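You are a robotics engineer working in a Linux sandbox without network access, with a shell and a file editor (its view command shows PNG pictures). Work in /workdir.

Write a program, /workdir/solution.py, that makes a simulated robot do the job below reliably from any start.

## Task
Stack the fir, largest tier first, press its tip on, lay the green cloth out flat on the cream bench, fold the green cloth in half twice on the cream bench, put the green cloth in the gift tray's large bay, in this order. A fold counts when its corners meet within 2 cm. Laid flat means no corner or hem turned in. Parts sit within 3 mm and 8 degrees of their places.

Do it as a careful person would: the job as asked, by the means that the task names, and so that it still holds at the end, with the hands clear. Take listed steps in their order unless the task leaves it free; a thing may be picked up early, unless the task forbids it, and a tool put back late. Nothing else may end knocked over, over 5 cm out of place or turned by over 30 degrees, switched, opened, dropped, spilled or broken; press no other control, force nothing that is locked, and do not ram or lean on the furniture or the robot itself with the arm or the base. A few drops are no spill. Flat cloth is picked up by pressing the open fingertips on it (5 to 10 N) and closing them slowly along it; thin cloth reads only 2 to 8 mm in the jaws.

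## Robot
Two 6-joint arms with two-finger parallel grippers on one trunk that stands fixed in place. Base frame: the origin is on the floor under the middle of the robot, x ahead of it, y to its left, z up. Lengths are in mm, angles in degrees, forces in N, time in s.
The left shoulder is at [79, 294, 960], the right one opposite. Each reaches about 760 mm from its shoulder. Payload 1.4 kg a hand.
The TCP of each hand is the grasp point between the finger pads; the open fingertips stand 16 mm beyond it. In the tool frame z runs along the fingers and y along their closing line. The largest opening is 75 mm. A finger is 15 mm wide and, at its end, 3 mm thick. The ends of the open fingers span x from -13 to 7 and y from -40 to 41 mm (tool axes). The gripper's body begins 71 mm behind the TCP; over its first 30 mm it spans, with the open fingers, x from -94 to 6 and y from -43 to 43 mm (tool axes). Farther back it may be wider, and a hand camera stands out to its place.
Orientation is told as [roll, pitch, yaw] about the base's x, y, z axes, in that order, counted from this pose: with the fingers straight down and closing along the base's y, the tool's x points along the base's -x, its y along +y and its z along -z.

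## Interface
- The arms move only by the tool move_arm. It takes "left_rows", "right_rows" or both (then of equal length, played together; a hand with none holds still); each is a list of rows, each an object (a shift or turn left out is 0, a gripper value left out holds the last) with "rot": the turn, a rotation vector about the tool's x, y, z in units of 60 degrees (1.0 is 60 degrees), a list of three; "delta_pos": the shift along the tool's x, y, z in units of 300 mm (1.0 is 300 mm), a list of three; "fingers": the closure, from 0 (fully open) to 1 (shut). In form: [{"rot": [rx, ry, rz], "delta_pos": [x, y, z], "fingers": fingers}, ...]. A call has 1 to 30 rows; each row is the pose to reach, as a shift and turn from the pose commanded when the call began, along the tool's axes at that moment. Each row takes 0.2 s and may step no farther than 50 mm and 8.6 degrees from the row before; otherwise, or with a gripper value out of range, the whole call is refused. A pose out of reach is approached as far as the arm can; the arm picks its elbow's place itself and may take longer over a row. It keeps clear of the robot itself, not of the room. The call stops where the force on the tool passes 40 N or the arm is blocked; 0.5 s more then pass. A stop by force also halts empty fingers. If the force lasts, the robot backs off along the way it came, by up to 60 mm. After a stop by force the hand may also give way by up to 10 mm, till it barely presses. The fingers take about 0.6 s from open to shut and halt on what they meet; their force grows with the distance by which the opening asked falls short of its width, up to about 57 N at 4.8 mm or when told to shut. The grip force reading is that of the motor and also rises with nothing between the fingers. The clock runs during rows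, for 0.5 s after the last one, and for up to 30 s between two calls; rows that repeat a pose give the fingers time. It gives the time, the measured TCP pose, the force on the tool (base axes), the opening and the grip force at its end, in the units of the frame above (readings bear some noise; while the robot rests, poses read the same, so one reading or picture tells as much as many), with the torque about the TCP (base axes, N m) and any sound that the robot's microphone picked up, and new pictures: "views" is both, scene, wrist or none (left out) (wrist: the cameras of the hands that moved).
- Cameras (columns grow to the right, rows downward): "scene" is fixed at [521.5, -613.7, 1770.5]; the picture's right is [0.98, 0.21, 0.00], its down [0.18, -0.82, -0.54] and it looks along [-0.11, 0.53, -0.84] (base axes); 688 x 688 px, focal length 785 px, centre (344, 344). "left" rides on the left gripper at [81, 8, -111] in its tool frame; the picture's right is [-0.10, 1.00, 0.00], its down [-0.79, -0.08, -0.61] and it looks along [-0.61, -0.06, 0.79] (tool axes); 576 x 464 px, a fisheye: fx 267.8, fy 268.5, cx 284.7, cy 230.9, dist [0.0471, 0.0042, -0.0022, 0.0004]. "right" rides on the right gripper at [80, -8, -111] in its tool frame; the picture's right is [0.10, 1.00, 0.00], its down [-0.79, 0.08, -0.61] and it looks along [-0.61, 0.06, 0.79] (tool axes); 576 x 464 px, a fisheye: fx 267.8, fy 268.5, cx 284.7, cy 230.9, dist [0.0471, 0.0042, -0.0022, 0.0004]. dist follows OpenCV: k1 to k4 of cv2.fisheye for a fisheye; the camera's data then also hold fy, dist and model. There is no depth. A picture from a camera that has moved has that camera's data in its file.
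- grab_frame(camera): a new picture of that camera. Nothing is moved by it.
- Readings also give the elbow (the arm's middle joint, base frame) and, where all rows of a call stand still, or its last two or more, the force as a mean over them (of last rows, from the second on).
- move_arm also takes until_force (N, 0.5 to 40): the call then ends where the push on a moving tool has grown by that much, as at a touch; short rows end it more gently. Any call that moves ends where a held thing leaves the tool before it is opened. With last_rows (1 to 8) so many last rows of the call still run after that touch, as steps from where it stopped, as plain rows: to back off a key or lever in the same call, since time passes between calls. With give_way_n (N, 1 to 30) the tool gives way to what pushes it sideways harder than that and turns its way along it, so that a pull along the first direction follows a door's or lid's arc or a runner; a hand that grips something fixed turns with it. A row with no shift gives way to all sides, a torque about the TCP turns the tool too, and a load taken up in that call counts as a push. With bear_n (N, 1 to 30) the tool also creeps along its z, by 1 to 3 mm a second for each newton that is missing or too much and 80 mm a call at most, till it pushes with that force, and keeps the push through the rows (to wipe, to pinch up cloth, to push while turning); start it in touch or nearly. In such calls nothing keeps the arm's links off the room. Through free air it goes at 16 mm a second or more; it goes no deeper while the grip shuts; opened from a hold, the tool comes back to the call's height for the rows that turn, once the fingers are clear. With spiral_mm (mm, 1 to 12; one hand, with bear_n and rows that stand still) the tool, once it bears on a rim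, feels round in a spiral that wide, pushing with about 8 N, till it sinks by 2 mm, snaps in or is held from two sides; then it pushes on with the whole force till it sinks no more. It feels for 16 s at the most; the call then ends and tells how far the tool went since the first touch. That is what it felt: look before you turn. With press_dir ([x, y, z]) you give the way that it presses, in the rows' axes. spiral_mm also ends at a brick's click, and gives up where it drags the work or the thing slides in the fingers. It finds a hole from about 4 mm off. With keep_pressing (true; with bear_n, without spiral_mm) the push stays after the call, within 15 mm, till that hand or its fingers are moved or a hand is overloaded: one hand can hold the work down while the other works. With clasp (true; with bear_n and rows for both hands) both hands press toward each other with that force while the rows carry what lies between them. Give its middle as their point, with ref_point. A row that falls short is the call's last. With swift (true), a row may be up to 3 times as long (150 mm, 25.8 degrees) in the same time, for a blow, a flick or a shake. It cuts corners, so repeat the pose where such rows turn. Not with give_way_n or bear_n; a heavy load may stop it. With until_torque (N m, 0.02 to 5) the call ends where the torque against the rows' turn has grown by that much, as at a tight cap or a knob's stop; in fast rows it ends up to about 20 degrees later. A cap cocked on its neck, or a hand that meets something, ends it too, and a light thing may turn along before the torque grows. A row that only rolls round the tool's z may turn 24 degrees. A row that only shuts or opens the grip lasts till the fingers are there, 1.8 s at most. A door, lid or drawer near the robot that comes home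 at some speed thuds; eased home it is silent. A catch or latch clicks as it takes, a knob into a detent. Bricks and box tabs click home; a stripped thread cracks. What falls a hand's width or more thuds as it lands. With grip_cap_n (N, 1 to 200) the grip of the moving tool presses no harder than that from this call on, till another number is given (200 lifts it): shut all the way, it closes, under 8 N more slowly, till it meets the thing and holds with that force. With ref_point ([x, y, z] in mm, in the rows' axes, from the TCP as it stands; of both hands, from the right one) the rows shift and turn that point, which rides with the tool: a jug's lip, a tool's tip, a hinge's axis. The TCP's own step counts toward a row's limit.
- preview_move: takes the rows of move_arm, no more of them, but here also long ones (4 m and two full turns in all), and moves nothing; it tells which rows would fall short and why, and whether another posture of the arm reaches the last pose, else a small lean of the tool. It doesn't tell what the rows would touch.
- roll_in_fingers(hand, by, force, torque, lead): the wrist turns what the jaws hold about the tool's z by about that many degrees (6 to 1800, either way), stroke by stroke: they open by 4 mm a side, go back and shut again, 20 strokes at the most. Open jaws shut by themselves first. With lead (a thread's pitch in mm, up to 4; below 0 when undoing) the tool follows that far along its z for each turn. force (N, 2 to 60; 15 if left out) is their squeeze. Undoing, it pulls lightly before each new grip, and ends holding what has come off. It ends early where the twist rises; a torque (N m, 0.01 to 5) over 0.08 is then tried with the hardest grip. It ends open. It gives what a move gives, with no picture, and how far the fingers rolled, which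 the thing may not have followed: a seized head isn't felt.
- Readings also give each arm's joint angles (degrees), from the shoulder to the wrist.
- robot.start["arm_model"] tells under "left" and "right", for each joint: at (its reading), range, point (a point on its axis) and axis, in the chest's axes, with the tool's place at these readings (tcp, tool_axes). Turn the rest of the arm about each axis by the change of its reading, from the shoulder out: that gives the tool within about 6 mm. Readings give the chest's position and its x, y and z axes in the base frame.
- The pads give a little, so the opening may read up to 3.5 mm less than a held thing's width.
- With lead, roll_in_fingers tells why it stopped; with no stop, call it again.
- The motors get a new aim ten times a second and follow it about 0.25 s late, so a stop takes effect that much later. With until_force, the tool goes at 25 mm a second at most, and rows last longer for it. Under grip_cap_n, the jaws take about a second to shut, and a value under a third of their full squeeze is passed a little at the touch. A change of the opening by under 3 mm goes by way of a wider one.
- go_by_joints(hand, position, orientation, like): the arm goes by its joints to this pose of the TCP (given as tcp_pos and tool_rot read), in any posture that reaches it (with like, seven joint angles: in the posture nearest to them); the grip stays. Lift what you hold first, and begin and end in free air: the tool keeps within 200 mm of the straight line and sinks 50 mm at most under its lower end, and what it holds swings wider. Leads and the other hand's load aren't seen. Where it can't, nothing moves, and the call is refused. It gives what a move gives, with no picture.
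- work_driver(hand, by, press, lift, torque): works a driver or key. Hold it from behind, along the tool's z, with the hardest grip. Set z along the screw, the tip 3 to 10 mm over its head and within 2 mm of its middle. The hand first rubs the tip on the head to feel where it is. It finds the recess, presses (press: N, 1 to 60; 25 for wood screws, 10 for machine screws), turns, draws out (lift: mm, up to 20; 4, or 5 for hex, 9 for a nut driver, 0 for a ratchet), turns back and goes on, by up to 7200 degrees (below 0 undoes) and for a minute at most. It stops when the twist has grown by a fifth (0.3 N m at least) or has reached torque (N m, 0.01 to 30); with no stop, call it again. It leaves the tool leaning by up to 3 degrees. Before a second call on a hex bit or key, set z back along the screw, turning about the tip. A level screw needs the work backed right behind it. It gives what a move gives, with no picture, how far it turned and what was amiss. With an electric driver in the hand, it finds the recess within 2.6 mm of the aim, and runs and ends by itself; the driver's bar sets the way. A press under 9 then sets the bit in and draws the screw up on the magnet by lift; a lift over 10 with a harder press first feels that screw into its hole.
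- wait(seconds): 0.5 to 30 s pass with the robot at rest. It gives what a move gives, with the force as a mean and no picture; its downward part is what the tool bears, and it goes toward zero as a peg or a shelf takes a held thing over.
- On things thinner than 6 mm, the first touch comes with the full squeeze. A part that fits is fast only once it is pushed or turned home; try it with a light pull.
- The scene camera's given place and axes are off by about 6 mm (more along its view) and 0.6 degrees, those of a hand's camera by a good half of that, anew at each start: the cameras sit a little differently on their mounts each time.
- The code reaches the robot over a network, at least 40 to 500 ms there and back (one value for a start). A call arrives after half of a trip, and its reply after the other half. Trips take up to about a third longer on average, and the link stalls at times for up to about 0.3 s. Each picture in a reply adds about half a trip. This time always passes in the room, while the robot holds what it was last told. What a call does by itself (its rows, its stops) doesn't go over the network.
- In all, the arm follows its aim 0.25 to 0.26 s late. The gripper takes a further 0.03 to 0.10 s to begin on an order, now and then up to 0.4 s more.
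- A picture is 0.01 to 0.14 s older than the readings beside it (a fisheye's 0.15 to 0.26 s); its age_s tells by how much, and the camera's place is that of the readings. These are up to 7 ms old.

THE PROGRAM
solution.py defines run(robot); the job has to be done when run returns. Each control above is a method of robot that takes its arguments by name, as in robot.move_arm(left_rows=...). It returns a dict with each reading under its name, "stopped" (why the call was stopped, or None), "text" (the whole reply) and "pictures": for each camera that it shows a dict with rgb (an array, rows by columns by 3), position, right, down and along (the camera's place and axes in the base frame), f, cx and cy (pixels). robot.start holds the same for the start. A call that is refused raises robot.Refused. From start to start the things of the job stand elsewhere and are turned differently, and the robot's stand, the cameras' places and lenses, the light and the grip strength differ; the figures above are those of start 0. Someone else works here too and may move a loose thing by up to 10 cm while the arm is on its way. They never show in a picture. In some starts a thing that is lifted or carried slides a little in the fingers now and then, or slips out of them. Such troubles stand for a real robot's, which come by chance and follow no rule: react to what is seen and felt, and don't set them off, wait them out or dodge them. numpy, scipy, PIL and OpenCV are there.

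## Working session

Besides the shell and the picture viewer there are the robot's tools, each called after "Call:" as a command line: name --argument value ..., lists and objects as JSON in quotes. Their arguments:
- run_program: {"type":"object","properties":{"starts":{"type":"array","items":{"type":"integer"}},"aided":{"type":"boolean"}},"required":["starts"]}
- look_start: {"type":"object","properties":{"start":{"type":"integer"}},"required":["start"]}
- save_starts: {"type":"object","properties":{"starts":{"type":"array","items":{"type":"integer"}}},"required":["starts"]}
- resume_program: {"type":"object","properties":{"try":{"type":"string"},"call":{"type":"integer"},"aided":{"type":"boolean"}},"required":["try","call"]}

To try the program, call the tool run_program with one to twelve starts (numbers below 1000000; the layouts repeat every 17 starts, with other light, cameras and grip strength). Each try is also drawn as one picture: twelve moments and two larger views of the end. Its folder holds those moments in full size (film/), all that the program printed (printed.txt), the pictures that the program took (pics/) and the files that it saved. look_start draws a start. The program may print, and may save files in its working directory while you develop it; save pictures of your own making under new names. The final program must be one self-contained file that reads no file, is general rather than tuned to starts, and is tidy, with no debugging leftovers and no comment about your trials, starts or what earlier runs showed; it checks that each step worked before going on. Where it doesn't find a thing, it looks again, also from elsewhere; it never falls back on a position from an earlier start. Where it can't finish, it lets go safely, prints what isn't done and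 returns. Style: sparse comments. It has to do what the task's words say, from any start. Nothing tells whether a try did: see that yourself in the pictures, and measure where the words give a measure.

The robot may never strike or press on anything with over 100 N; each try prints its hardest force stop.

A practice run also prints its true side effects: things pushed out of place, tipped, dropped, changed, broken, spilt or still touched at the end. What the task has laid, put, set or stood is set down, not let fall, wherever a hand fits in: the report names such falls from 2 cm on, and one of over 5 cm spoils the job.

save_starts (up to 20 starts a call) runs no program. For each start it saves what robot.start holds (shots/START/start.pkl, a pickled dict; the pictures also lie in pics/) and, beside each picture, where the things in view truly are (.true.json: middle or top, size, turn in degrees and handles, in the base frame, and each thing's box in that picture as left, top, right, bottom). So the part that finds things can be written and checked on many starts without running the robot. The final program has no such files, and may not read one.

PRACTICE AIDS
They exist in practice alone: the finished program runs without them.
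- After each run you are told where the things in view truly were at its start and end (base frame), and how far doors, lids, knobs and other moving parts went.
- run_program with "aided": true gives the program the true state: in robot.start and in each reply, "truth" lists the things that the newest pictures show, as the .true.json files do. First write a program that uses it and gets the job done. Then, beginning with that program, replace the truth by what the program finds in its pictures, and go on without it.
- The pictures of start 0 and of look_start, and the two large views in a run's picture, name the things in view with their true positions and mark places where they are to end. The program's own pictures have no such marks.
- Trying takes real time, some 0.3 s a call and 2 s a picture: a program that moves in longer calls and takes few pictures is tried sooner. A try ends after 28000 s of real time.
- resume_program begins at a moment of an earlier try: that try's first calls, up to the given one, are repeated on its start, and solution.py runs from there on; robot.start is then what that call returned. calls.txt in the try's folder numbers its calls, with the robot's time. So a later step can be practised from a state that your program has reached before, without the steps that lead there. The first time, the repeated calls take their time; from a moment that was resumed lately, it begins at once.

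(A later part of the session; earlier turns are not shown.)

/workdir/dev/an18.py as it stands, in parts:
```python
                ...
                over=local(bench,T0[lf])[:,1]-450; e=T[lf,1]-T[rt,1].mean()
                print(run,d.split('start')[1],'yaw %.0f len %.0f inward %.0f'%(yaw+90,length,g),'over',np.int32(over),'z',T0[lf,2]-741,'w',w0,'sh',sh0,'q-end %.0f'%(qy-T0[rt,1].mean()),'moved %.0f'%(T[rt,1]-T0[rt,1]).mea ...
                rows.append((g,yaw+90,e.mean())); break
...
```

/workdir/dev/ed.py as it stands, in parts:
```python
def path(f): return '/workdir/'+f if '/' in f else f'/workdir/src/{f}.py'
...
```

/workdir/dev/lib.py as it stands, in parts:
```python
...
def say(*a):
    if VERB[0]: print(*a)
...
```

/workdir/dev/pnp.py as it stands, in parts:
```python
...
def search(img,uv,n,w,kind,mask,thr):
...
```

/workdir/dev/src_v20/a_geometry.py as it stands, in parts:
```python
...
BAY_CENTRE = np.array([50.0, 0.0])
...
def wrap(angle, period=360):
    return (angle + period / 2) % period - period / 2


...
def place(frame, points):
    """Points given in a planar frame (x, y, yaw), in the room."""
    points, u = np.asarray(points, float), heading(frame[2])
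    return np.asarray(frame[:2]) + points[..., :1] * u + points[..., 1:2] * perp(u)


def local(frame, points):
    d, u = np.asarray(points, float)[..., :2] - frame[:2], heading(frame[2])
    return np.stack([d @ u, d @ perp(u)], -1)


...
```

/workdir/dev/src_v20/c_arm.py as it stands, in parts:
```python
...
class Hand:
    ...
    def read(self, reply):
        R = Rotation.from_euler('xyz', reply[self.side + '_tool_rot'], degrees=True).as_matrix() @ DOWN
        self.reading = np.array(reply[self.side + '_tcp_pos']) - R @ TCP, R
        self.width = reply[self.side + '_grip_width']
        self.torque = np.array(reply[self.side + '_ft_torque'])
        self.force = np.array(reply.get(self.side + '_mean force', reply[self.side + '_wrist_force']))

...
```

```bash
cd /workdir; sed -n 72,100p runs/063_start185/say.txt | cut -c1-220; sed -n 542,700p runs/063_start185/say.txt | cut -c1-150 | sed "s/{'stops.*//" | grep -v "^  \. " | head -80
```

```text
  . 39 r t 95.1 n 22 [693. 4.2 842.5] e [0.3 -1.2 0.1] F [-1.2 -0.8 0.4] w 75.0 
   glance right 61 / 61 twist [9. -19.9 -1.7 0.3 3. 0.1] x [-8.7 1.4 -21.3 0.4 2.4 -0.4] sd [4.7 6.3 7.5] [2.6 3.6 1.4]
   spots [([700.4, 10.3], 25.4)]
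  . 40 r t 96.8 n 2 [677.8 1. 785.1] e [0. 0. 0.] F [-2.4 -1.7 -2.4] w 75.0 {'right hand out of reach, approached as far as the arm can': 'row 1 (row 1: the arm is stretched; short by 9.0 mm and 0.0 degrees)'}
  . 41 r t 98.0 n 5 [699.2 10.7 802.5] e [0. 0. 0.] F [-0.2 -0.8 0.4] w 71.0 {'right hand out of reach, approached as far as the arm can': 'row 2 (row 2: the arm is stretched; short by 15.0 mm and 1.0 degrees)'}
  . 42 r t 100.3 n 16 [694.1 6.3 763.3] e [0. 0. 0.] F [-1.2 -1.4 0.2] w 71.0 {'right hand out of reach, approached as far as the arm can': 'row 8 (row 8: the arm is stretched; short by 5.0 mm and 0.0 degrees)'}
  . 43 r t 101.5 n 7 [684.6 0.4 736.3] e [0. 0. 0.] F [-27. -13.9 -1.4] w 71.0 {'right hand out of reach, approached as far as the arm can': 'row 2 (row 2: the arm is stretched; short by 5.0 mm and 0.0 degrees)'}
  . 44 r t 102.7 n 6 [694.5 5. 758.5] e [0. 0. 0.] F [0. 0.9 0.5] w 71.0 {'right hand out of reach, approached as far as the arm can': 'row 2 (row 2: the arm is stretched; short by 6.0 mm and 1.0 degrees)'}
  . 45 r t 103.9 n 6 [695.3 5. 752.5] e [0. 0. 0.] F [0. 0. -1.7] w 71.0 {'right hand out of reach, approached as far as the arm can': 'row 2 (row 2: the arm is stretched; short by 5.0 mm and 0.0 degrees)'}
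  . 46 r t 105.8 n 3 [695.6 5.4 752.2] e [0.2 0.4 -0.4] F [-0. 0. -1.5] w 0.0 
  . 47 r t 107.4 n 2 [696.6 5.4 753.4] e [1.3 0.3 1.1] F [-0.2 0.1 -1.1] w 71.5 
  . 48 r t 108.4 n 2 [696.8 5.3 761.8] e [0. 0. 0.] F [0.4 0.7 -0.1] w 71.5 {'right hand out of reach, approached as far as the arm can': 'row 1 (row 1: the arm is stretched; short by 11.0 mm and 0.0 degrees)'}
   RESTATE
  . 49 r t 109.8 n 0 [705.6 9.4 777.2] e [0. 0. 0.] F [-7.3 -3.7 12.1] w 71.5 stopped (right hand): the force on the tool passed its limit at 47 N (the readings are from after the stop); the commanded pose is now the mea
  . 50 r t 113.5 n 14 [361.6 -299.2 991.3] e [3. 0.7 3.5] F [-2.2 0.3 -1.3] w 71.5 {'stops so far': '1, the hardest at 47 N'}
   tray fit 1.0 1.0
   tray [-0.4 -0.2 0. ]
   spots [([701.1, 11.8], 25.5), ([547.3, 8.9], 18.7), ([445.3, 24.3], 15.4), ([613.6, -79.4], 11.9), ([307.9, -43.6], 22.0)]
survey [367. -196.9] {'large tier': array([701.1, 11.8]), 'middle tier': array([307.9, -43.6]), 'small tier': array([547.3, 8.9]), 'smallest tier': array([445.3, 24.3]), 'tip': array([613.6, -79.4])}
rake right [728.1 -25.7 741. ] [703.5 15.5 741. ] 50
   RESTATE
  . 52 r t 118.7 n 0 [359.7 -300.2 985.2] e [-0.3 -0.1 0.2] F [2.2 0.2 0.7] w 71.5 {'stops so far': '1, the hardest at 47 N'}
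  . 53 r t 122.8 n 16 [727.5 -27.7 786.1] e [-0.6 -2.1 0.9] F [-3.3 -1.1 0.6] w 0.0 {'stops so far': '1, the hardest at 47 N'}
   glance right 17 / 17 twist [4.7 -19. -10.8 1.1 4.2 -0.2] x [-1.4 1.3 -3.5 0.1 0.4 -0. ] sd [4.2 5.7 7.1] [2.8 3.5 1.7]
   spots [([617.0, -80.0], 13.1), ([704.4, 13.8], 26.0)]
  . 54 r t 125.0 n 5 [728.7 -26.5 749.8] e [0.6 -0.9 1.8] F [-4.5 -1.6 1.3] w 0.0 {'stops so far': '1, the hardest at 47 N'}
  . 55 r t 127.0 n 6 [727.3 -25.6 739.4] e [3.1 1.7 6.5] F [-1.4 -1.1 4. ] w 0.0 {'stops so far': '1, the hardest at 47 N'}
  . 56 r t 130.2 n 12 [706.4 14.1 742.1] e [3.2 -1.9 1.2] F [3.9 0.6 -0.1] w 0.0 {'stops so far': '1, the hardest at 47 N'}
  . 57 r t 131.6 n 3 [708.1 8.3 784.3] e [0.6 -0.3 -0.7] F [0.5 -0.1 -1.6] w 0.0 {'stops so far': '1, the hardest at 47 N'}
STEP f
shift [458.9 110. 4.3] [440.2 98.6 90. ] [array([-163.1, -53.2]), array([152. , 83.6])] strain 55 55
   glance right 86 / 90 twist [-0.7 -18. 2.4 -1.2 3.8 -2.7] x [-0.1 -0.8 -4. -0.6 -0.6 -0.2] sd [2.2 2.8 2.4] [0.3 0.8 0.7]
   shows 39 1.0
   glance left 31 / 31 twist [-2. -5.2 0.1 -2. 1. 0.6] x [0. 0. 0.1 -0. 0. 0. ] sd [2. 3.2 1.5] [1.7 2.9 1.2]
   shows 29 1.0
   lags [array([4. , 0.4, -0.6]), array([1.2, 1.5, 1.6])]
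   lags [array([-0.5, 0.1, -0.7]), array([2.3, 0. , 0.9])]
   lags [array([-2.7, -4.3, 0.9]), array([0.5, 1.9, 0.2])]
SHEET [435.2 113.3 88.3] [11] [376. 279. 370. 294.] area 0.922
TRUE [[579, 296, 741], [315, 306, 741], [284, -66, 741], [577, -79, 741]] 0.95 759.0
hidden 0
plan [435.2 113.3 -1.7] [360. 113.3 0. ] [array([0. , 0. , 92.3]), array([0. , 10. , 92.3])]
   glance left 30 / 30 twist [-2.9 -6.4 2. -2. 0.6 0.9] x [0.2 -0.9 0.6 -0.2 -0.1 -0.1] sd [4.4 3.6 3.1] [1.5 2. 1.1]
   shows 37 1.0
   glance right 64 / 70 twist [-1.3 -18.3 -2.1 -0.2 3.4 -2.9] x [0.2 -1.5 -0. -0.1 0. -0.2] sd [1.6 1.7 1.6] [0.5 0.2 0.7]
   shows 41 1.0
   torques [-18.1 -27.1]
   torques [10.1 16.4]
   torques [15.9 14.6]
   torques [-19.9 -22.9]
   torques [14.9 -9.5]
PINCH [1.3, 2.0]
SNAP top [[581, 306, 795], [570, 300, 783], [580, -71, 786], [579, -66, 789]]
SNAP landed [[491, 306, 742], [491, 302, 741], [488, -75, 741], [492, -74, 741]]
SHEET [417.4 100.9 -174.1] [3] [145. 366. 149. 378.] area 0.969
TRUE [[494, 297, 742], [493, 294, 741], [486, -83, 741], [490, -82, 741]] 0.51 754.0
hidden 0
NOTE chk-1-1,3
STEP g
edge [444. 292.2] [417.4 100.9 -84.1] 377.8254161929939 235 (array([421.9, 504.7, 741. ]), 26, 45)
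push [403.1 238.1 -84.1] [403.1 429.7 -84.1] True
   glance left 66 / 66 twist [-4.4 -4.9 1.9 -1.6 1. 1. ] x [0.9 -0.2 -0.7 -0.1 -0.1 0.3] sd [3.9 3. 2.5] [2.1 1.6 0.7]
   shows 55 1.0
   lags [array([-0.4, -1.7, -0.2])]
   lags [array([-0.6, -0.6, -0.1])]
   lags [array([0.1, -0.4, -0.1])]
SHEET [412.8 286.6 -177.9] [3] [145. 376. 149. 379.] area 0.997
TRUE [[500, 478, 742], [499, 475, 741], [472, 97, 741], [476, 98, 741]] 0.52 755.0
hidden 0
edge [449.7 476.6] [412.8 286.6 -87.9] 379.30578749128335 50 (array([448.7, 505.8, 741. ]), 26, 45)
push [407.8 425.1 -87.9] [407.8 476.3 -87.9] True
   glance left 33 / 34 twist [-2.2 -8.4 -0.6 -2.2 0. 1.2] x [1.4 -0.2 0.7 -0.1 -0.3 0. ] sd [4.7 3.7 3.2] [3.3 1.1 2.3]
   shows 55 1.0
   lags [array([-1.4, -1.5, -0.8])]
SHEET [411.6 334.8 178.2] [19] [143. 379. 150. 368.] area 0.954
TRUE [[503, 523, 729], [502, 519, 728], [469, 146, 741], [473, 148, 741]] 0.52 755.0
hidden 0
edge [451.5 528.6] [411.6 334.8 -91.8] 379.30578749128335 -2 (array([450.8, 505.8, 741. ]), 26, 45)
   glance left 54 / 61 twist [2.3 -5.5 6.6 -2.6 -0.9 1.3] x [0.3 0.9 1.2 0.5 -0.3 0. ] sd [4.6 4.6 5.4] [3.7 2. 2.7]
   shows 19 0.74
SHEET [411.6 334.8 178.2] [19] [143. 379. 150. 368.] area 0.954
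TRUE [[503, 523, 729], [502, 519, 728], [469, 146, 741], [473, 148, 741]] 0.52 755.0
hidden 0
edge [451.5 528.6] [411.6 334.8 -91.8] 379.30578749128335 -2 (array([450.7, 505.8, 741. ]), 26, 45)
   glance left 54 / 60 twist [2.8 -4.4 7.9 -2.1 -1.2 1.3] x [-0.3 0. 0.3 0. 0. 0. ] sd [3.8 2.2 2.8] [3.7 2. 2.6]
   shows 19 0.68
PINCH [2.2]
grip 22.769311452626454 -49.999999999999986 [417.7 173.5 741. ]
   glance left 45 / 46 twist [0.1 -7.4 3. -2.2 0.2 1.1] x [-0.2 -0. 1.6 -0.1 -0.2 0.1] sd [4. 3.3 3.2] [1.5 1.9 1.4]
SHEET [406.3 235.1 82.2] [10] [186. 152. 185. 146.] area 1.007
TRUE [[457, 130, 741], [462, 136, 742], [469, 146, 741], [473, 147, 741]] 0.28 760.0
hidden 77
   glance left 47 / 47 twist [0.5 -7.5 4.8 -2.3 -0.5 1.2] x [0.3 -0.1 0.5 -0.1 -0.1 0. ] sd [3. 2.7 2.4] [1.8 1.5 1.5]
NOTE peer
SHEET [406.3 235.1 82.2] [10] [190. 152. 182. 146.] area 1.012
TRUE [[457, 130, 741], [462, 136, 742], [469, 146, 741], [473, 147, 741]] 0.28 760.0
hidden 0
NOTE chk+4+1,10
STEP p
NOTE bay580
nose [399.1 329.8 -97.8] 577.5093425641196 131.71462947241605
swing [406.3 235.1 -97.8] [560.7 237. -4. ] [63.7 45.3] -10 ['left']
   glance left 73 / 76 twist [-3.6 -3.7 0.3 -1.3 1.3 1.1] x [0.1 -0.6 0.3 0.1 -0. -0.1] sd [3.1 2.6 2.1] [1.8 1.5 0.7]
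   shows 26 1.0
   lags [array([-1.5, -0.7, -1.9])]
   lags [array([1.3, -0.8, -1.7])]
   lags [array([0.2, -3.3, -1.5])]
   lags [array([1.1, -0.7, -1.2])]
```

```bash
cd /workdir; cat dev/lib.py | head -80; cat dev/xlib.py | head -90; cat dev/x18.py; tail -12 runs/063_start177/say.txt | cut -c1-200
```

```text
import glob,pickle,json,sys,time
for _f in sorted(glob.glob('/workdir/src/[a-y]_*.py')): exec(compile(open(_f).read(),_f,'exec'))
np.set_printoptions(precision=1, suppress=True, linewidth=200)
def load(s):
    d=pickle.load(open(f'/workdir/shots/{s}/start.pkl','rb'))
    t={o['name']:o for o in json.load(open(f'/workdir/shots/{s}/pics/000_scene.true.json'))['things']}
    return d,t
def rundir(n): n=str(n).split(':'); return glob.glob(f'/workdir/runs/{int(n[0]):03d}_*'+(f'start{n[1]}' if n[1:] else ''))[0]
def loadlog(n): return pickle.load(open(rundir(n)+'/log.pkl','rb'))
def show(view,pts=(),scale=2,crop=None,gamma=1):
    im=cv2.resize((255*(view.rgb[...,::-1]/255)**gamma).astype(np.uint8),None,fx=scale,fy=scale,interpolation=cv2.INTER_CUBIC)
    for k,P in enumerate(pts):
        P=np.atleast_2d(P)
        for q in (view.project(P) if P.shape[-1]==3 else P): cv2.circle(im,tuple(np.int32((q+0.5)*scale)),1,[(0,0,255),(255,0,255),(0,255,255),(255,255,0)][k%4],-1)
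    if crop is not None: x0,y0,x1,y1=[int(scale*int(c)) for c in crop]; im=im[y0:y1,x0:x1]
    return im
def sheet(ims,cols,name='a'):
    H=max(i.shape[0] for i in ims); W=max(i.shape[1] for i in ims)
    ims=[cv2.copyMakeBorder(i,0,H-i.shape[0],0,W-i.shape[1],0) for i in ims]
    while len(ims)%cols: ims.append(0*ims[0])
    cv2.imwrite(f'/workdir/dev/{name}.jpg',np.vstack([np.hstack(ims[i:i+cols]) for i in range(0,len(ims),cols)]))
def trueview(s,pic=None):
    d,t=load(s); v=View(pic or d['pictures']['scene']); b=np.array([*t['cream bench']['top'][:2],0]); g=np.array([*t['gift tray']['centre'][:2],0])
    P,B=room_edges(b,g,local(g,v.t))
    def draw(x): w=v.moved(x,v.t); return w.project(P),w.normals(P,B)
    x,_,m=fit_edges(v.grey,v.blind,draw,np.diag(np.square([10,10,10,.5,.5,.5])),25)
    return v.moved(x,v.t)
VERB=[0]
def say(*a):
    if VERB[0]: print(*a)
def stash(*a,**k): pass
def step(*a): say(*a)
def trace(*a): pass
def loadstash(n): return pickle.load(open(rundir(n)+'/stash.pkl','rb'))
def stview(log,st,cam=None):
    pics=log[st['call']][2]['pictures']; cam=cam or ('scene' if st.get('hand') is None else min((c for c in pics if c!='scene'),key=lambda c:norm(np.array(pics[c]['position'])-st['t'])))
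    v=View(pics[cam]).posed(st['t'],st['R']); v.hand=st.get('hand'); v.blind=np.unpackbits(st['blind'])[:v.blind.size].reshape(v.blind.shape)>0
    return v

CAMS = {0: [521.5, -613.7, 1770.5], 1: [372.6, -1211.0, 1659.7], 2: [624.9, -1571.3, 1806.6], 3: [464.9, -1012.9, 1949.3], 4: [541.3, 654.4, 1662.6], 5: [495.0, 741.3, 1519.6], 6: [213.9, -777.4, 1666.1], 7: [552.3, 870.9, 1549.3], 8: [58.1, 837.9, 1484.3], 9: [291.2, -887.2, 1470.5], 10: [572.0, 682.7, 1718.8], 11: [458.2, -754.1, 1652.9], 12: [675.0, 655.3, 1686.7], 13: [506.8, 692.4, 1680.7], 14: [335.0, -895.3, 1414.1], 15: [661.9, -830.5, 1424.7], 16: [613.0, 672.9, 1626.8], 22: [85.1, -712.2, 1690.9], 39: [486.9, -1230.2, 1707.0], 56: [-91.2, -1307.6, 2136.5], 73: [-97.4, -837.8, 1449.9], 90: [569.4, -1301.0, 1577.3], 107: [-257.2, -1306.9, 2057.9], 124: [-84.1, -1197.5, 1610.6], 141: [-38.8, -874.2, 1444.6], 158: [-80.6, -831.1, 1473.8], 175: [273.8, -999.3, 1409.9], 192: [446.2, -939.5, 1515.1]}
def start_no(robot):
    return min(CAMS, key=lambda s: norm(np.array(CAMS[s]) - robot.start['pictures']['scene']['position']))
def setup(robot, hands=('left', 'right')):
    cell = Cell(robot); cell.learn_room()
    g = robot.truth['gift tray']; tg = np.array([*g['centre'][:2], 0]); cell.W = lambda p: place(cell.tray, local(tg, p))
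    cell.post = cell.W(np.array(tg[:2]) + [-115, 50])
    for h in hands: cell.warm_up(getattr(cell, h))
    return cell
def look(cell, tag, aside=True):
    if aside: view = cell.overlook(cell.bench_points())
    else:
        cell.reply = {'pictures': {}}; view = View(cell.picture('scene')).posed(cell.camera.t, cell.camera.R)
    t = cell.robot.truth['green cloth']; P = cell.W(t['own_corners'])
    say('LOOK', tag, np.round(at(P, np.array(t['own_corners'])[:, 2])).astype(int).tolist(), t['lies_open'], t['top_z']); stash(cell, tag, view, corners=P)
    return P
def on_cloth(xy, z, R):
    return at(xy, z + 1) - lowest_corner(R) * [0.6 * (abs(R[2, 0]) > 0.05)] * [1, 1, 0] - lowest_corner(R) * UP, R
def jaws(cell, hand, stations, prefer=0):
    best = -1e9, None
    for flip in (90, -90):
        for lean in range(-25, 41, 5):
            poses = [on_cloth(xy, z, attitude(b + flip, lean)) for xy, z, b in stations]
            spare = min(slack(hand.side, *hand.as_read(*pose)) for pose in poses)
            room = min(cell.clearance(hand, *pose, 75, alone=True) for pose in poses)
            merit = 0.4 * min(spare, 12) + 5 * min(spare, 0) + min(room, 15) - 0.15 * abs(lean - prefer)
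            if merit > best[0]: best = merit, [R for _, R in poses], flip, lean, spare, room
    say('jaws', hand.side, best[2:])
    return best[1]
def hover(cell, hand, xy, R, gap=75):
    cell.travel(hand, *on_cloth(xy, BENCH_Z + 55, R), gap, views='wrist')
    stash(cell, 'hover', cell.glance(hand))
def pinch(cell, spots, gap, force, rows=6, shift=None):
    cell.follow({h: [(*on_cloth(xy, BENCH_Z + 35, R), gap)] for h, (xy, R) in spots.items()})
    aims = cell.press({h: on_cloth(xy, BENCH_Z, R) for h, (xy, R) in spots.items()}, force)
    cell.follow({h: [(*h.pushing(p + (0 if shift is None else t * at(shift[h], 0.)), R, force), gap * (1 - t)) for t in np.linspace(0, 1, rows + 1)[1:]] for h, (p, R) in aims.items()}, rest=1)
    say('PINCH', [h.width for h in spots])
def wrist(cell, hand, tag):
    view = hand.eye(cell.picture(hand.side)); view.hand = hand.pose; stash(cell, tag, view)
VAR = dict(y0=20, drapes=4, turn=20, most=95, gap=50, taut=0, reach=50, arc=0.42, over=29, less=6, mid=90, open=16,
           land=[(-25, 75, 130), (8, 45, 140), (0, 14, 145)], draw=[(0, 4), (20, 6), (42, 10), (50, 70)],
           corner=45, depth=42, lean=-8, side=0, end=0)
def snap(C, tag):
    cell = C.cell; cell.reply = {'pictures': {}}; view = View(cell.picture('scene')).posed(cell.camera.t, cell.camera.R)
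    t = cell.robot.truth.get('green cloth'); say('SNAP', tag, t and np.int32(t['own_corners']).tolist())
    stash(cell, tag, view, raw=np.mean([h.pose[0] for h in cell.hands if h.gap < 1] or [cell.right.pose[0]], 0), half=max(C.size) * .5 + 90)
def seen(cloth, view, tag='look'):
    cell = cloth.cell; t = cell.robot.truth.get('green cloth'); S = cloth.sheet; kw = {}
    say('SHEET', S.frame, [round(S.flap()[0])], np.round(norm(S.corners - np.roll(S.corners, -1, 0))), 'area', round(area(S.outline) / np.prod(S.size), 3))
    if t and 'gift tray' in cell.robot.truth:
        tg = np.array([*cell.robot.truth['gift tray']['centre'][:2], 0]); T = np.array(t['own_corners']); kw['corners'] = P = place(cell.tray, local(tg, T))
        say('TRUE', np.round(at(P, T[:, 2])).astype(int).tolist(), t['lies_open'], t['top_z'])
    if view.lens is not None: tag = 'close'
    stash(cell, tag, view, centre=S.frame[:2], polys=[S.corners], half=max(S.size) * 0.5 + 80, **kw)
def peek(cloth, hand, tag):
    if VAR.get('peek'): wrist(cloth.cell, hand, tag)
def variant(C, name, *values):
    import zlib
    v = values[zlib.crc32((name + str(np.round(C.cell.robot.start['pictures']['scene']['position']))).encode()) // 7 % len(values)]
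    say('NOTE', f'{name[:3]}={v}'); return v
def true_part(cell, part):
    t = cell.robot.truth.get('fir tip' if part is TIP else part.name.replace(' tier', ' fir tier'))
    if not t: return None
    tg = np.array([*cell.robot.truth['gift tray']['centre'][:2], 0])
    return at(place(cell.tray, local(tg, t['centre'])), t['centre'][2]), t['tilt']
_carry = Cloth.carry
def carry(self, up, down, away):
    wrist(self.cell, self.cell.left, 'shut')
    return _carry(self, up, down, away)
Cloth.carry = carry
TRUE [[477, -135, 759], [475, -135, 760], [477, -136, 761], [471, -146, 756]] 0.27 763.0
hidden 26
  . 312 r t 742.0 n 6 [410.7 -114. 949. ] e [-0. -0.2 -0.4] F [-1.6 -1.3 -0.5] w 74.8 
   glance right 142 / 149 twist [0.9 -17.9 0.5 -3.3 1.8 -0.3] x [-0. 1.1 0.2 0.1 -0.1 0. ] sd [1.7 1.8 1.7] [0.6 0.5 0.5]
NOTE peer
SHEET [539. -229.6 83. ] [5] [190. 149. 184. 148.] area 0.969
TRUE [[477, -135, 759], [475, -135, 760], [477, -136, 761], [471, -146, 756]] 0.27 763.0
hidden 0
NOTE bay114
NOTE chk-1-2,5
  . 313 r t 747.8 n 19 [255.2 -391. 985. ] e [0.4 -0.1 -0. ] F [1.2 -0.3 0. ] w 74.8 
cpu 48.955597061999995
```

```bash
cd /workdir; cat src/c_arm.py | sed -n 110,242p; cat src/z_main.py
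```

```text
    """Which points the spheres hide from the eye."""
    d, rays = balls[:, :3] - eye, unit(points - eye)
    depth = rays @ d.T
    return ((depth > 0) & ((d * d).sum(1) - depth ** 2 < (balls[:, 3] + 12) ** 2)).any(-1)


class Hand:
    """One arm: its readings, its last aim, and what the pictures told of its true pose."""

    # Spread of six joint zeros, two tilts and three shifts of the mount.
    FIXED = np.square([1.5, 1.5, 1.5, 2.5, 2.5, 4.5, 1.0, 1.3, 10, 10, 6])
    POSTURAL = np.square([0.3, 0.4, 0.4, 0.7, 0.7, 0.5, 0, 0, 1.5, 1.5, 1.5])
    PLAY = np.square([0.04, 0.04, 0.04, 0.15, 0.15, 0.15, 0, 0, 0.2, 0.2, 0.2])
    POSTURE_SCALE = np.array([25, 25, 30, 35, 25, 60])

    def __init__(self, side, reply):
        self.side = side
        self.read(reply)
        self.aim = self.reading
        self.gap = self.width
        self.fixes, self.fix_weights, self.bias = [], None, np.zeros(6)
        self.tip_pixels = [], []
        self.adrift = True
        self.load = 0.0

    def read(self, reply):
        R = Rotation.from_euler('xyz', reply[self.side + '_tool_rot'], degrees=True).as_matrix() @ DOWN
        self.reading = np.array(reply[self.side + '_tcp_pos']) - R @ TCP, R
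        self.width = reply[self.side + '_grip_width']
        self.torque = np.array(reply[self.side + '_ft_torque'])
        self.force = np.array(reply.get(self.side + '_mean force', reply[self.side + '_wrist_force']))

    def posture(self, p, R):
        """The joint angles, and how each source of error moves the hand."""
        q = solve_arm(self.side, p, R)
        points, axes, _ = pose_arm(self.side, q)
        points, axes = np.vstack([points, points[0], points[0]]), np.vstack([axes, np.eye(3)[:2]])
        return q, np.vstack([np.hstack([np.radians(np.cross(axes, p - points)), axes]), np.eye(6)[:3]]).T

    def kernel(self, a, b):
        near = np.exp(-0.5 * norm((a[0] - b[0]) / self.POSTURE_SCALE) ** 2)
        return (a[1] * (self.FIXED + near * self.POSTURAL)) @ b[1].T

    def error(self, p, R):
        """Mean and covariance of the twist from a read pose to the true one (a Gaussian process)."""
        here = self.posture(p, R)
        cov = self.kernel(here, here) + (here[1] * self.PLAY) @ here[1].T
        if not self.fixes:
            return np.zeros(6), cov
        cross = np.hstack([self.kernel(here, fix) for fix in self.fixes])
        gain = cross @ self.fix_weights
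        return gain @ np.concatenate([fix[2] for fix in self.fixes]), cov - gain @ cross.T

    def learn(self, twist, cov, afresh):
        q, J = self.posture(*self.reading)
        if afresh:
            self.fixes = [fix for fix in self.fixes if norm((fix[0] - q) / self.POSTURE_SCALE) > 1.5]
        self.fixes = self.fixes[-59:] + [(q, J, twist, cov + (J * self.PLAY) @ J.T)]
        K = np.block([[self.kernel(a, b) + (a[3] if a is b else 0) for b in self.fixes] for a in self.fixes])
        self.fix_weights = np.linalg.inv(K)
        self.bias = self.error(*self.reading)[0]

    def truly(self, p, R):
        twist = self.error(p, R)[0]
        return p + twist[:3], turn(twist[3:]) @ R

    def as_read(self, p, R):
        read = p, R
        for _ in range(3):
            twist = self.error(*read)[0]
            read = p - twist[:3], turn(-twist[3:]) @ R
        return read

    def roughly(self, p, R):
        """As read, by the latest error alone."""
        return p - self.bias[:3], turn(-self.bias[3:]) @ R

    def compliance(self, p, R):
        """The twist by which the soft joints yield to a newton along each axis, at a pose as read."""
        J = self.posture(p, R)[1][:, :6]
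        return np.degrees(J) / STIFFNESS @ np.degrees(J[:3]).T

    def pushing(self, p, R, force, sliding=0.0):
        """The pose to aim at so that the soft joints press down with a force at this one, sliding in a direction."""
        twist = self.compliance(*self.as_read(p, R)) @ (FRICTION * sliding - UP) * force
        return p + twist[:3], turn(twist[3:]) @ R

    def reaches(self, p, R):
        return slack(self.side, *self.as_read(p, R)) > 0

    @property
    def pose(self):
        return self.truly(*self.reading)

    @property
    def balls(self):
        return arm_balls(self.side, *self.pose, self.width)

    def eye(self, picture):
        """The hand's picture, its camera placed as the fingertips in it show."""
        view, (p, R) = View(picture), self.reading
        weight, pull = 1e-3 * np.eye(3), np.zeros(3)
        for tip, pixels in zip(np.array([[5.2, -39.8, 0], [5.2, 39.8, 0]]) @ R.T + p, self.tip_pixels):
            pixel = find_fingertip(view, view.project(tip)) if self.width > 74 else None
            if pixel is not None:
                pixels.append(pixel)
            if pixels:
                ray = view.rays(np.median(pixels, 0))
                across = np.eye(3) - np.outer(ray, ray)
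                weight, pull = weight + across, pull + across @ (tip - view.t)
        view.t = view.t + np.linalg.solve(weight, pull)
        half = self.width / 2
        shape = np.array([[10, half + 7, 3], [14, half + 24, -62], [14, 52, -90], [5, 45, -130], [0, 35, -190]])
        mask = np.zeros(view.blind.shape, np.uint8)
        cv2.fillPoly(mask, [np.int32(view.project(np.vstack([shape, shape[::-1] * [1, -1, 1]]) @ R.T + p))], 1)
        view.gripper = mask > 0
        return view


def find_fingertip(view, pixel):
    """The apex of the dark finger near a pixel, if it stands against a plain bright ground."""
    u, v = np.int32(pixel) - 16
    patch = cv2.resize(view.rgb[v:v + 32, u:u + 32].max(2), None, fx=4, fy=4)
    ground = np.percentile(patch[:16], 5)
    _, labels = cv2.connectedComponents(np.uint8(patch < (ground + patch.min()) / 2))
    if ground < 70 or not labels[-1].any():
        return None
    rows, columns = np.nonzero(labels == np.bincount(labels[-1][labels[-1] > 0]).argmax())
    if np.ptp(columns[rows <= rows.min() + 16]) > 44:
        return None
    return np.array([columns[rows <= rows.min() + 4].mean(), rows.min()]) / 4 - 0.375 + [u, v]


def withdraw(cell):
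    """Set down whatever the hands hold and take them clear of the bench."""
    for hand in cell.hands:
        try:
            p, R = hand.pose
            if hand.gap < 1 and hand.width > HELD_WIDTH:
                cell.glide(hand, at(p, BENCH_Z + 6), R, step=10, until_force=15)
                cell.grip(hand, min(hand.width + 20, 75))
            hand.load = 0.0
            cell.make_way(hand)
        except cell.robot.Refused as refusal:
            print(f'The {hand.side} hand could not withdraw: {refusal}')


def run(robot):
    cell = Cell(robot)
    cloth = Cloth(cell)
    steps = [('find the bench', cell.learn_room), ('stack the fir and press its tip on', Fir(cell).build),
             ('lay the cloth flat', cloth.flatten), ('fold it once', cloth.fold_hanging),
             ('fold it again', cloth.fold_over), ('put it in the large bay', cloth.pack)]
    try:
        while steps:
            step(' pgfcbr'[len(steps)])  #dev
            steps[0][1]()
            steps.pop(0)
    except (Failed, robot.Refused) as reason:
        print(f'Stopped, since {reason}. Not done: {", ".join(name for name, _ in steps)}.')
    withdraw(cell)
```

```bash
cd /workdir; cat > dev/an29.py <<'E'
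import glob,re,sys,numpy as np
sys.path.insert(0,'dev')
from lib import *
for d in sorted(glob.glob('/workdir/runs/0[56]*_start*')):
    if int(d.split('/')[-1][:3])<int(sys.argv[1]): continue
    try: t=open(d+'/say.txt').read()
    except: continue
    if 'STEP p' not in t or '\nroom' not in t: continue
    num=lambda s:[float(x) for x in re.findall(r'-?\d+\.?\d*',s)]
    room=num(re.search(r'\nroom (.*)',t).group(1)); tray=np.array(room[3:]); bay=np.array([*place(tray,BAY_CENTRE),tray[2]+90])
    p=t[t.index('STEP p'):]
    sh=num(re.findall(r'SHEET (.*)',p)[-1]); tr=np.array(num(re.findall(r'TRUE (.*)',p)[-1])[:12]).reshape(4,3) if 'TRUE' in p else None
    if tr is None: continue
    L=local(bay,tr)
    print(d.split('/')[-1],int(d.split('start')[1])%17,'centre',local(bay,np.array(sh[:2])),'yaw %.0f'%wrap(sh[2]-bay[2],180),'len',sh[4:8],'corners s %.0f..%.0f  side %.0f z %.0f'%(L[:,0].min(),L[:,0].max(),L[:,1].mean(),tr[:,2].max()),re.findall(r'NOTE bay(\d+)',p)[-2:],'spread %.0f'%cdist(tr,tr).max())
E
python3 dev/an29.py 56
```

```text
058_start117 15 centre [13.3 -4.2] yaw -3 len [188.0, 150.0, 204.0, 148.0] corners s 92..111  side 65 z 758 ['469', '116'] spread 21
058_start121 2 centre [ 8.5 -0.9] yaw 2 len [190.0, 147.0, 189.0, 148.0] corners s 90..97  side 74 z 748 ['528', '112'] spread 8
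058_start127 8 centre [  4.6 -12.6] yaw -4 len [189.0, 149.0, 185.0, 148.0] corners s 95..102  side 55 z 752 ['566', '100'] spread 9
058_start128 9 centre [ 3.7 -8.4] yaw -2 len [185.0, 148.0, 187.0, 148.0] corners s 91..98  side 62 z 750 ['562', '97'] spread 10
058_start129 10 centre [  8.8 -11. ] yaw -2 len [189.0, 150.0, 185.0, 147.0] corners s 96..103  side 60 z 749 ['562', '104'] spread 8
058_start130 11 centre [ -4. -11.] yaw -5 len [184.0, 143.0, 186.0, 150.0] corners s 88..97  side 51 z 749 ['506', '101'] spread 10
058_start131 12 centre [11.7  0.6] yaw 3 len [188.0, 150.0, 187.0, 147.0] corners s 89..99  side 79 z 749 ['562', '114'] spread 13
058_start132 13 centre [8.8 2.8] yaw 3 len [185.0, 147.0, 186.0, 146.0] corners s 88..96  side 80 z 749 ['565', '107'] spread 9
058_start133 14 centre [11.4 -6.9] yaw -1 len [193.0, 148.0, 186.0, 151.0] corners s 96..103  side 62 z 750 ['585', '111'] spread 8
058_start81 13 centre [ 7.3 -6.2] yaw 0 len [185.0, 143.0, 188.0, 150.0] corners s 92..99  side 65 z 750 ['563', '102'] spread 8
058_start93 8 centre [ 7.9 -9.2] yaw -0 len [192.0, 147.0, 186.0, 148.0] corners s 93..98  side 64 z 749 ['563', '108'] spread 6
058_start96 11 centre [ -9.6 -11.6] yaw -3 len [187.0, 148.0, 188.0, 148.0] corners s 76..88  side 49 z 751 ['564', '106'] spread 35
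059_start134 15 centre [ 7.2 -5.9] yaw -2 len [186.0, 148.0, 187.0, 147.0] corners s 90..101  side 65 z 749 ['484', '103'] spread 11
059_start135 16 centre [ 5.2 -6.8] yaw -2 len [186.0, 148.0, 185.0, 148.0] corners s 93..98  side 63 z 749 ['562', '100'] spread 7
059_start136 0 centre [4.2 0.2] yaw 1 len [190.0, 148.0, 186.0, 146.0] corners s 84..93  side 76 z 749 ['526', '106'] spread 11
059_start137 1 centre [11.6 -5.3] yaw -1 len [189.0, 148.0, 186.0, 148.0] corners s 96..106  side 66 z 749 ['566', '107'] spread 12
059_start138 2 centre [ -3.3 -12.7] yaw -6 len [188.0, 147.0, 185.0, 147.0] corners s 87..98  side 51 z 749 ['504', '101'] spread 12
059_start139 3 centre [  1.5 -10.3] yaw -5 len [189.0, 149.0, 186.0, 148.0] corners s 91..101  side 56 z 749 ['497', '99'] spread 10
059_start142 6 centre [  3.7 -11.8] yaw -4 len [187.0, 147.0, 185.0, 149.0] corners s 92..101  side 56 z 749 ['569', '99'] spread 10
059_start143 7 centre [15.  -7.7] yaw -4 len [192.0, 148.0, 186.0, 146.0] corners s 101..110  side 61 z 749 ['528', '110'] spread 10
059_start144 8 centre [ -4.2 -11.1] yaw -4 len [189.0, 146.0, 180.0, 147.0] corners s 85..96  side 56 z 749 ['562', '100'] spread 12
059_start145 9 centre [ 3.1 -9.2] yaw -2 len [189.0, 146.0, 182.0, 148.0] corners s 89..102  side 59 z 752 ['543', '97'] spread 17
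059_start96 11 centre [ -7.2 -12. ] yaw -6 len [191.0, 150.0, 184.0, 148.0] corners s 84..97  side 50 z 748 ['527', '107'] spread 19
060_start140 4 centre [ -0.8 -10.1] yaw -0 len [189.0, 147.0, 187.0, 149.0] corners s 82..94  side 63 z 749 ['558', '96'] spread 13
060_start146 10 centre [  8.2 -10.1] yaw -1 len [191.0, 148.0, 185.0, 147.0] corners s 91..101  side 62 z 748 ['551', '106'] spread 12
060_start147 11 centre [ 5.9 -9.3] yaw -3 len [189.0, 147.0, 186.0, 147.0] corners s 93..102  side 60 z 749 ['496', '100'] spread 10
060_start148 12 centre [ 7.1 -7.6] yaw -2 len [192.0, 148.0, 186.0, 148.0] corners s 92..102  side 62 z 749 ['555', '104'] spread 12
060_start149 13 centre [  7.2 -10.7] yaw -3 len [192.0, 148.0, 185.0, 150.0] corners s 95..103  side 57 z 749 ['562', '103'] spread 9
060_start150 14 centre [10.1 -9.5] yaw -4 len [192.0, 147.0, 185.0, 149.0] corners s 99..107  side 58 z 748 ['495', '105'] spread 8
060_start151 15 centre [-2.6 -4.8] yaw -0 len [189.0, 148.0, 184.0, 147.0] corners s 81..89  side 69 z 748 ['577', '99'] spread 9
060_start152 16 centre [ 1.3 -6.9] yaw -4 len [189.0, 147.0, 186.0, 150.0] corners s 89..100  side 60 z 749 ['558', '98'] spread 13
060_start153 0 centre [ -6.3 -10.8] yaw -6 len [189.0, 150.0, 185.0, 147.0] corners s 84..96  side 54 z 749 ['558', '104'] spread 12
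060_start154 1 centre [ 5.5 -6.5] yaw -2 len [187.0, 151.0, 186.0, 148.0] corners s 92..100  side 65 z 749 ['554', '99'] spread 9
060_start155 2 centre [-0.7 -7.9] yaw -4 len [188.0, 147.0, 186.0, 147.0] corners s 85..100  side 57 z 752 ['496', '99'] spread 18
060_start156 3 centre [  0.7 -15.2] yaw -3 len [189.0, 145.0, 181.0, 150.0] corners s 90..99  side 52 z 749 ['491', '97'] spread 11
063_start171 1 centre [ 7.3 -8.2] yaw -2 len [186.0, 148.0, 185.0, 147.0] corners s 93..102  side 61 z 748 ['555', '101'] spread 12
063_start172 2 centre [ 7.2 -5.9] yaw -0 len [188.0, 147.0, 187.0, 149.0] corners s 92..100  side 67 z 749 ['500', '104'] spread 9
063_start174 4 centre [ 9.9 -8.9] yaw -1 len [192.0, 147.0, 187.0, 147.0] corners s 95..103  side 63 z 750 ['560', '109'] spread 9
063_start176 6 centre [ 7.  -9.5] yaw -3 len [188.0, 148.0, 187.0, 150.0] corners s 92..104  side 59 z 749 ['558', '103'] spread 14
063_start177 7 centre [ 16.2 -10.6] yaw -7 len [190.0, 149.0, 184.0, 148.0] corners s 100..111  side 53 z 761 ['497', '114'] spread 13
063_start179 9 centre [ -2.2 -13.3] yaw -3 len [189.0, 146.0, 185.0, 147.0] corners s 84..98  side 56 z 749 ['560', '98'] spread 15
063_start181 11 centre [ 3.5 -6.9] yaw -1 len [188.0, 147.0, 187.0, 148.0] corners s 88..100  side 63 z 749 ['523', '98'] spread 14
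063_start184 14 centre [12.2 -6.9] yaw -2 len [191.0, 148.0, 185.0, 148.0] corners s 98..105  side 63 z 748 ['572', '109'] spread 9
063_start185 15 centre [ 9.4 -7.6] yaw -1 len [186.0, 146.0, 193.0, 148.0] corners s 94..110  side 62 z 750 ['505', '108'] spread 17
063_start186 16 centre [  7.3 -12.2] yaw -2 len [189.0, 147.0, 185.0, 149.0] corners s 94..103  side 58 z 750 ['556', '101'] spread 11
063_start209 5 centre [ 2.3 -5.4] yaw -1 len [189.0, 147.0, 185.0, 148.0] corners s 87..96  side 66 z 752 ['555', '99'] spread 12
```

```bash
cd /workdir; grep -n -A22 "^rescue" runs/063_start173/say.txt | cut -c1-200 | head -30
```

```text
85:rescue large tier [569.4 -162.5]
86-  . 39 r t 120.2 n 16 [454.1 -252.6 946.2] e [0.3 -0.7 -2.4] F [-0.8 0.6 -0.2] w 74.7 
87-   glance right 58 / 58 twist [2.5 -17.5 1.4 -1.2 -0.6 1.1] x [1.1 2. -3.5 -0.1 0.3 0.2] sd [4.2 3.8 4.3] [1.6 1.2 1.1]
88-  . 40 r t 123.2 n 9 [497.7 -74.7 836.4] e [-0.8 -3.6 1.4] F [-4.2 -1.7 -0.5] w 74.7 
89-   glance right 108 / 110 twist [7.9 -20.4 0.6 -1.8 -0.6 1.1] x [-3. 5.5 -1.5 0.4 0.1 0.2] sd [4.7 4.3 4.7] [1.2 1.5 0.6]
90-  . 41 r t 126.2 n 9 [453.6 -135.6 834.3] e [0.2 -0.1 -0.7] F [2.5 1.5 0.1] w 74.7 
91-   glance right 87 / 90 twist [5.2 -18.1 0.4 -1.6 -0.4 1. ] x [-0.7 2.2 -1.9 0. 0.1 0. ] sd [3.6 3.2 3. ] [0.8 0.9 0.9]
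92-  . 42 r t 129.7 n 11 [481.1 -244.8 832.7] e [-2. 1.8 -2.3] F [2.2 0.3 -0.1] w 74.7 
93-   glance right 105 / 105 twist [6. -17. 1.1 -1.5 -0.4 1. ] x [-1.4 0.8 -1.7 -0.1 0.5 -0.1] sd [3.5 3. 2.9] [0.5 0.2 0.5]
94-  . 43 r t 132.5 n 8 [554.7 -280.2 836.3] e [0.3 -0.3 1.3] F [-3.1 -0.3 -0.2] w 74.7 
95-   glance right 90 / 91 twist [7. -19. 2.6 -1.6 -0.3 1.1] x [-2.1 4.8 -3.2 0. 0.5 0.1] sd [4.1 3.7 3.9] [0.4 0.3 0.3]
96-   fallen 5 [(15, 427, 1), (15, 428, 1), (15, 428, 1), (14, 1146, 179), (15, 1163, 181), (15, 1182, 180)]
97-LOCATED [568.7 -163.6 748.5] 1 (array([568.8, -164.5, 748. ]), 0)
98-pick large tier right [568.8 -163.7] [0. 21. 125.]
99-  . 44 r t 136.9 n 10 [570.2 -166.1 789.3] e [-0.6 0.6 -0.3] F [-2.8 -1.2 0.7] w 74.7 
100-   glance right 41 / 55 twist [12.1 -25.2 8.5 -2.4 -0.8 1.1] x [-0.3 0.3 -0.5 0.1 0. 0. ] sd [1.5 1.5 1.6] [1.3 1.2 1.5]
101-   spots [([470.2, -230.0], 13.6), ([574.8, -174.8], 27.2), ([594.9, -256.3], 20.4)]
102-  . 45 r t 142.4 n 18 [391.8 -301. 1151.7] e [1.8 -1.1 1.7] F [1.2 1.1 1. ] w 74.7 
103-   tray fit 1.0 1.0
104-   tray [0.2 0.4 0. ]
105-   spots [([588.1, -239.6], 18.2), ([467.8, -216.5], 11.9), ([331.9, -145.9], 21.7), ([569.4, -162.5], 25.2), ([691.0, -146.3], 15.0)]
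106-survey [370.7 -356.4] {'large tier': array([569.4, -162.5]), 'middle tier': array([331.9, -145.9]), 'small tier': array([588.1, -239.6]), 'smallest tier': array([691. , -146.3]), 'tip': array([467
107-pick large tier right [569.4 -162.5] [0. 21. 125.1]
--
143:rescue large tier [569.4 -162.5]
144-  . 59 r t 203.0 n 16 [453.4 -252.9 948.3] e [-0.4 -1.1 -0.2] F [-1.6 0.5 -0.2] w 74.7 
145-   glance right 57 / 59 twist [4.3 -15. -1.7 -1.3 -0.2 1.2] x [-0.1 0.1 -0.1 -0. 0. 0.1] sd [1.7 1.4 1.1] [1.3 0.9 0.9]
146-  . 60 r t 206.1 n 9 [496.3 -69.9 837.7] e [-2.9 1. 2.8] F [-3.1 -0.9 -0.2] w 74.7 
147-   glance right 109 / 110 twist [4.7 -14.6 -0.9 -1.5 -0.5 1.3] x [0.2 0.3 -0.4 0.2 -0. -0.1] sd [1.6 1.7 0.9] [1. 1.1 0.5]
148-  . 61 r t 209.1 n 9 [453. -136.2 833.4] e [-1.2 -0.9 -1.6] F [2.2 1.2 -0.5] w 74.7 
```

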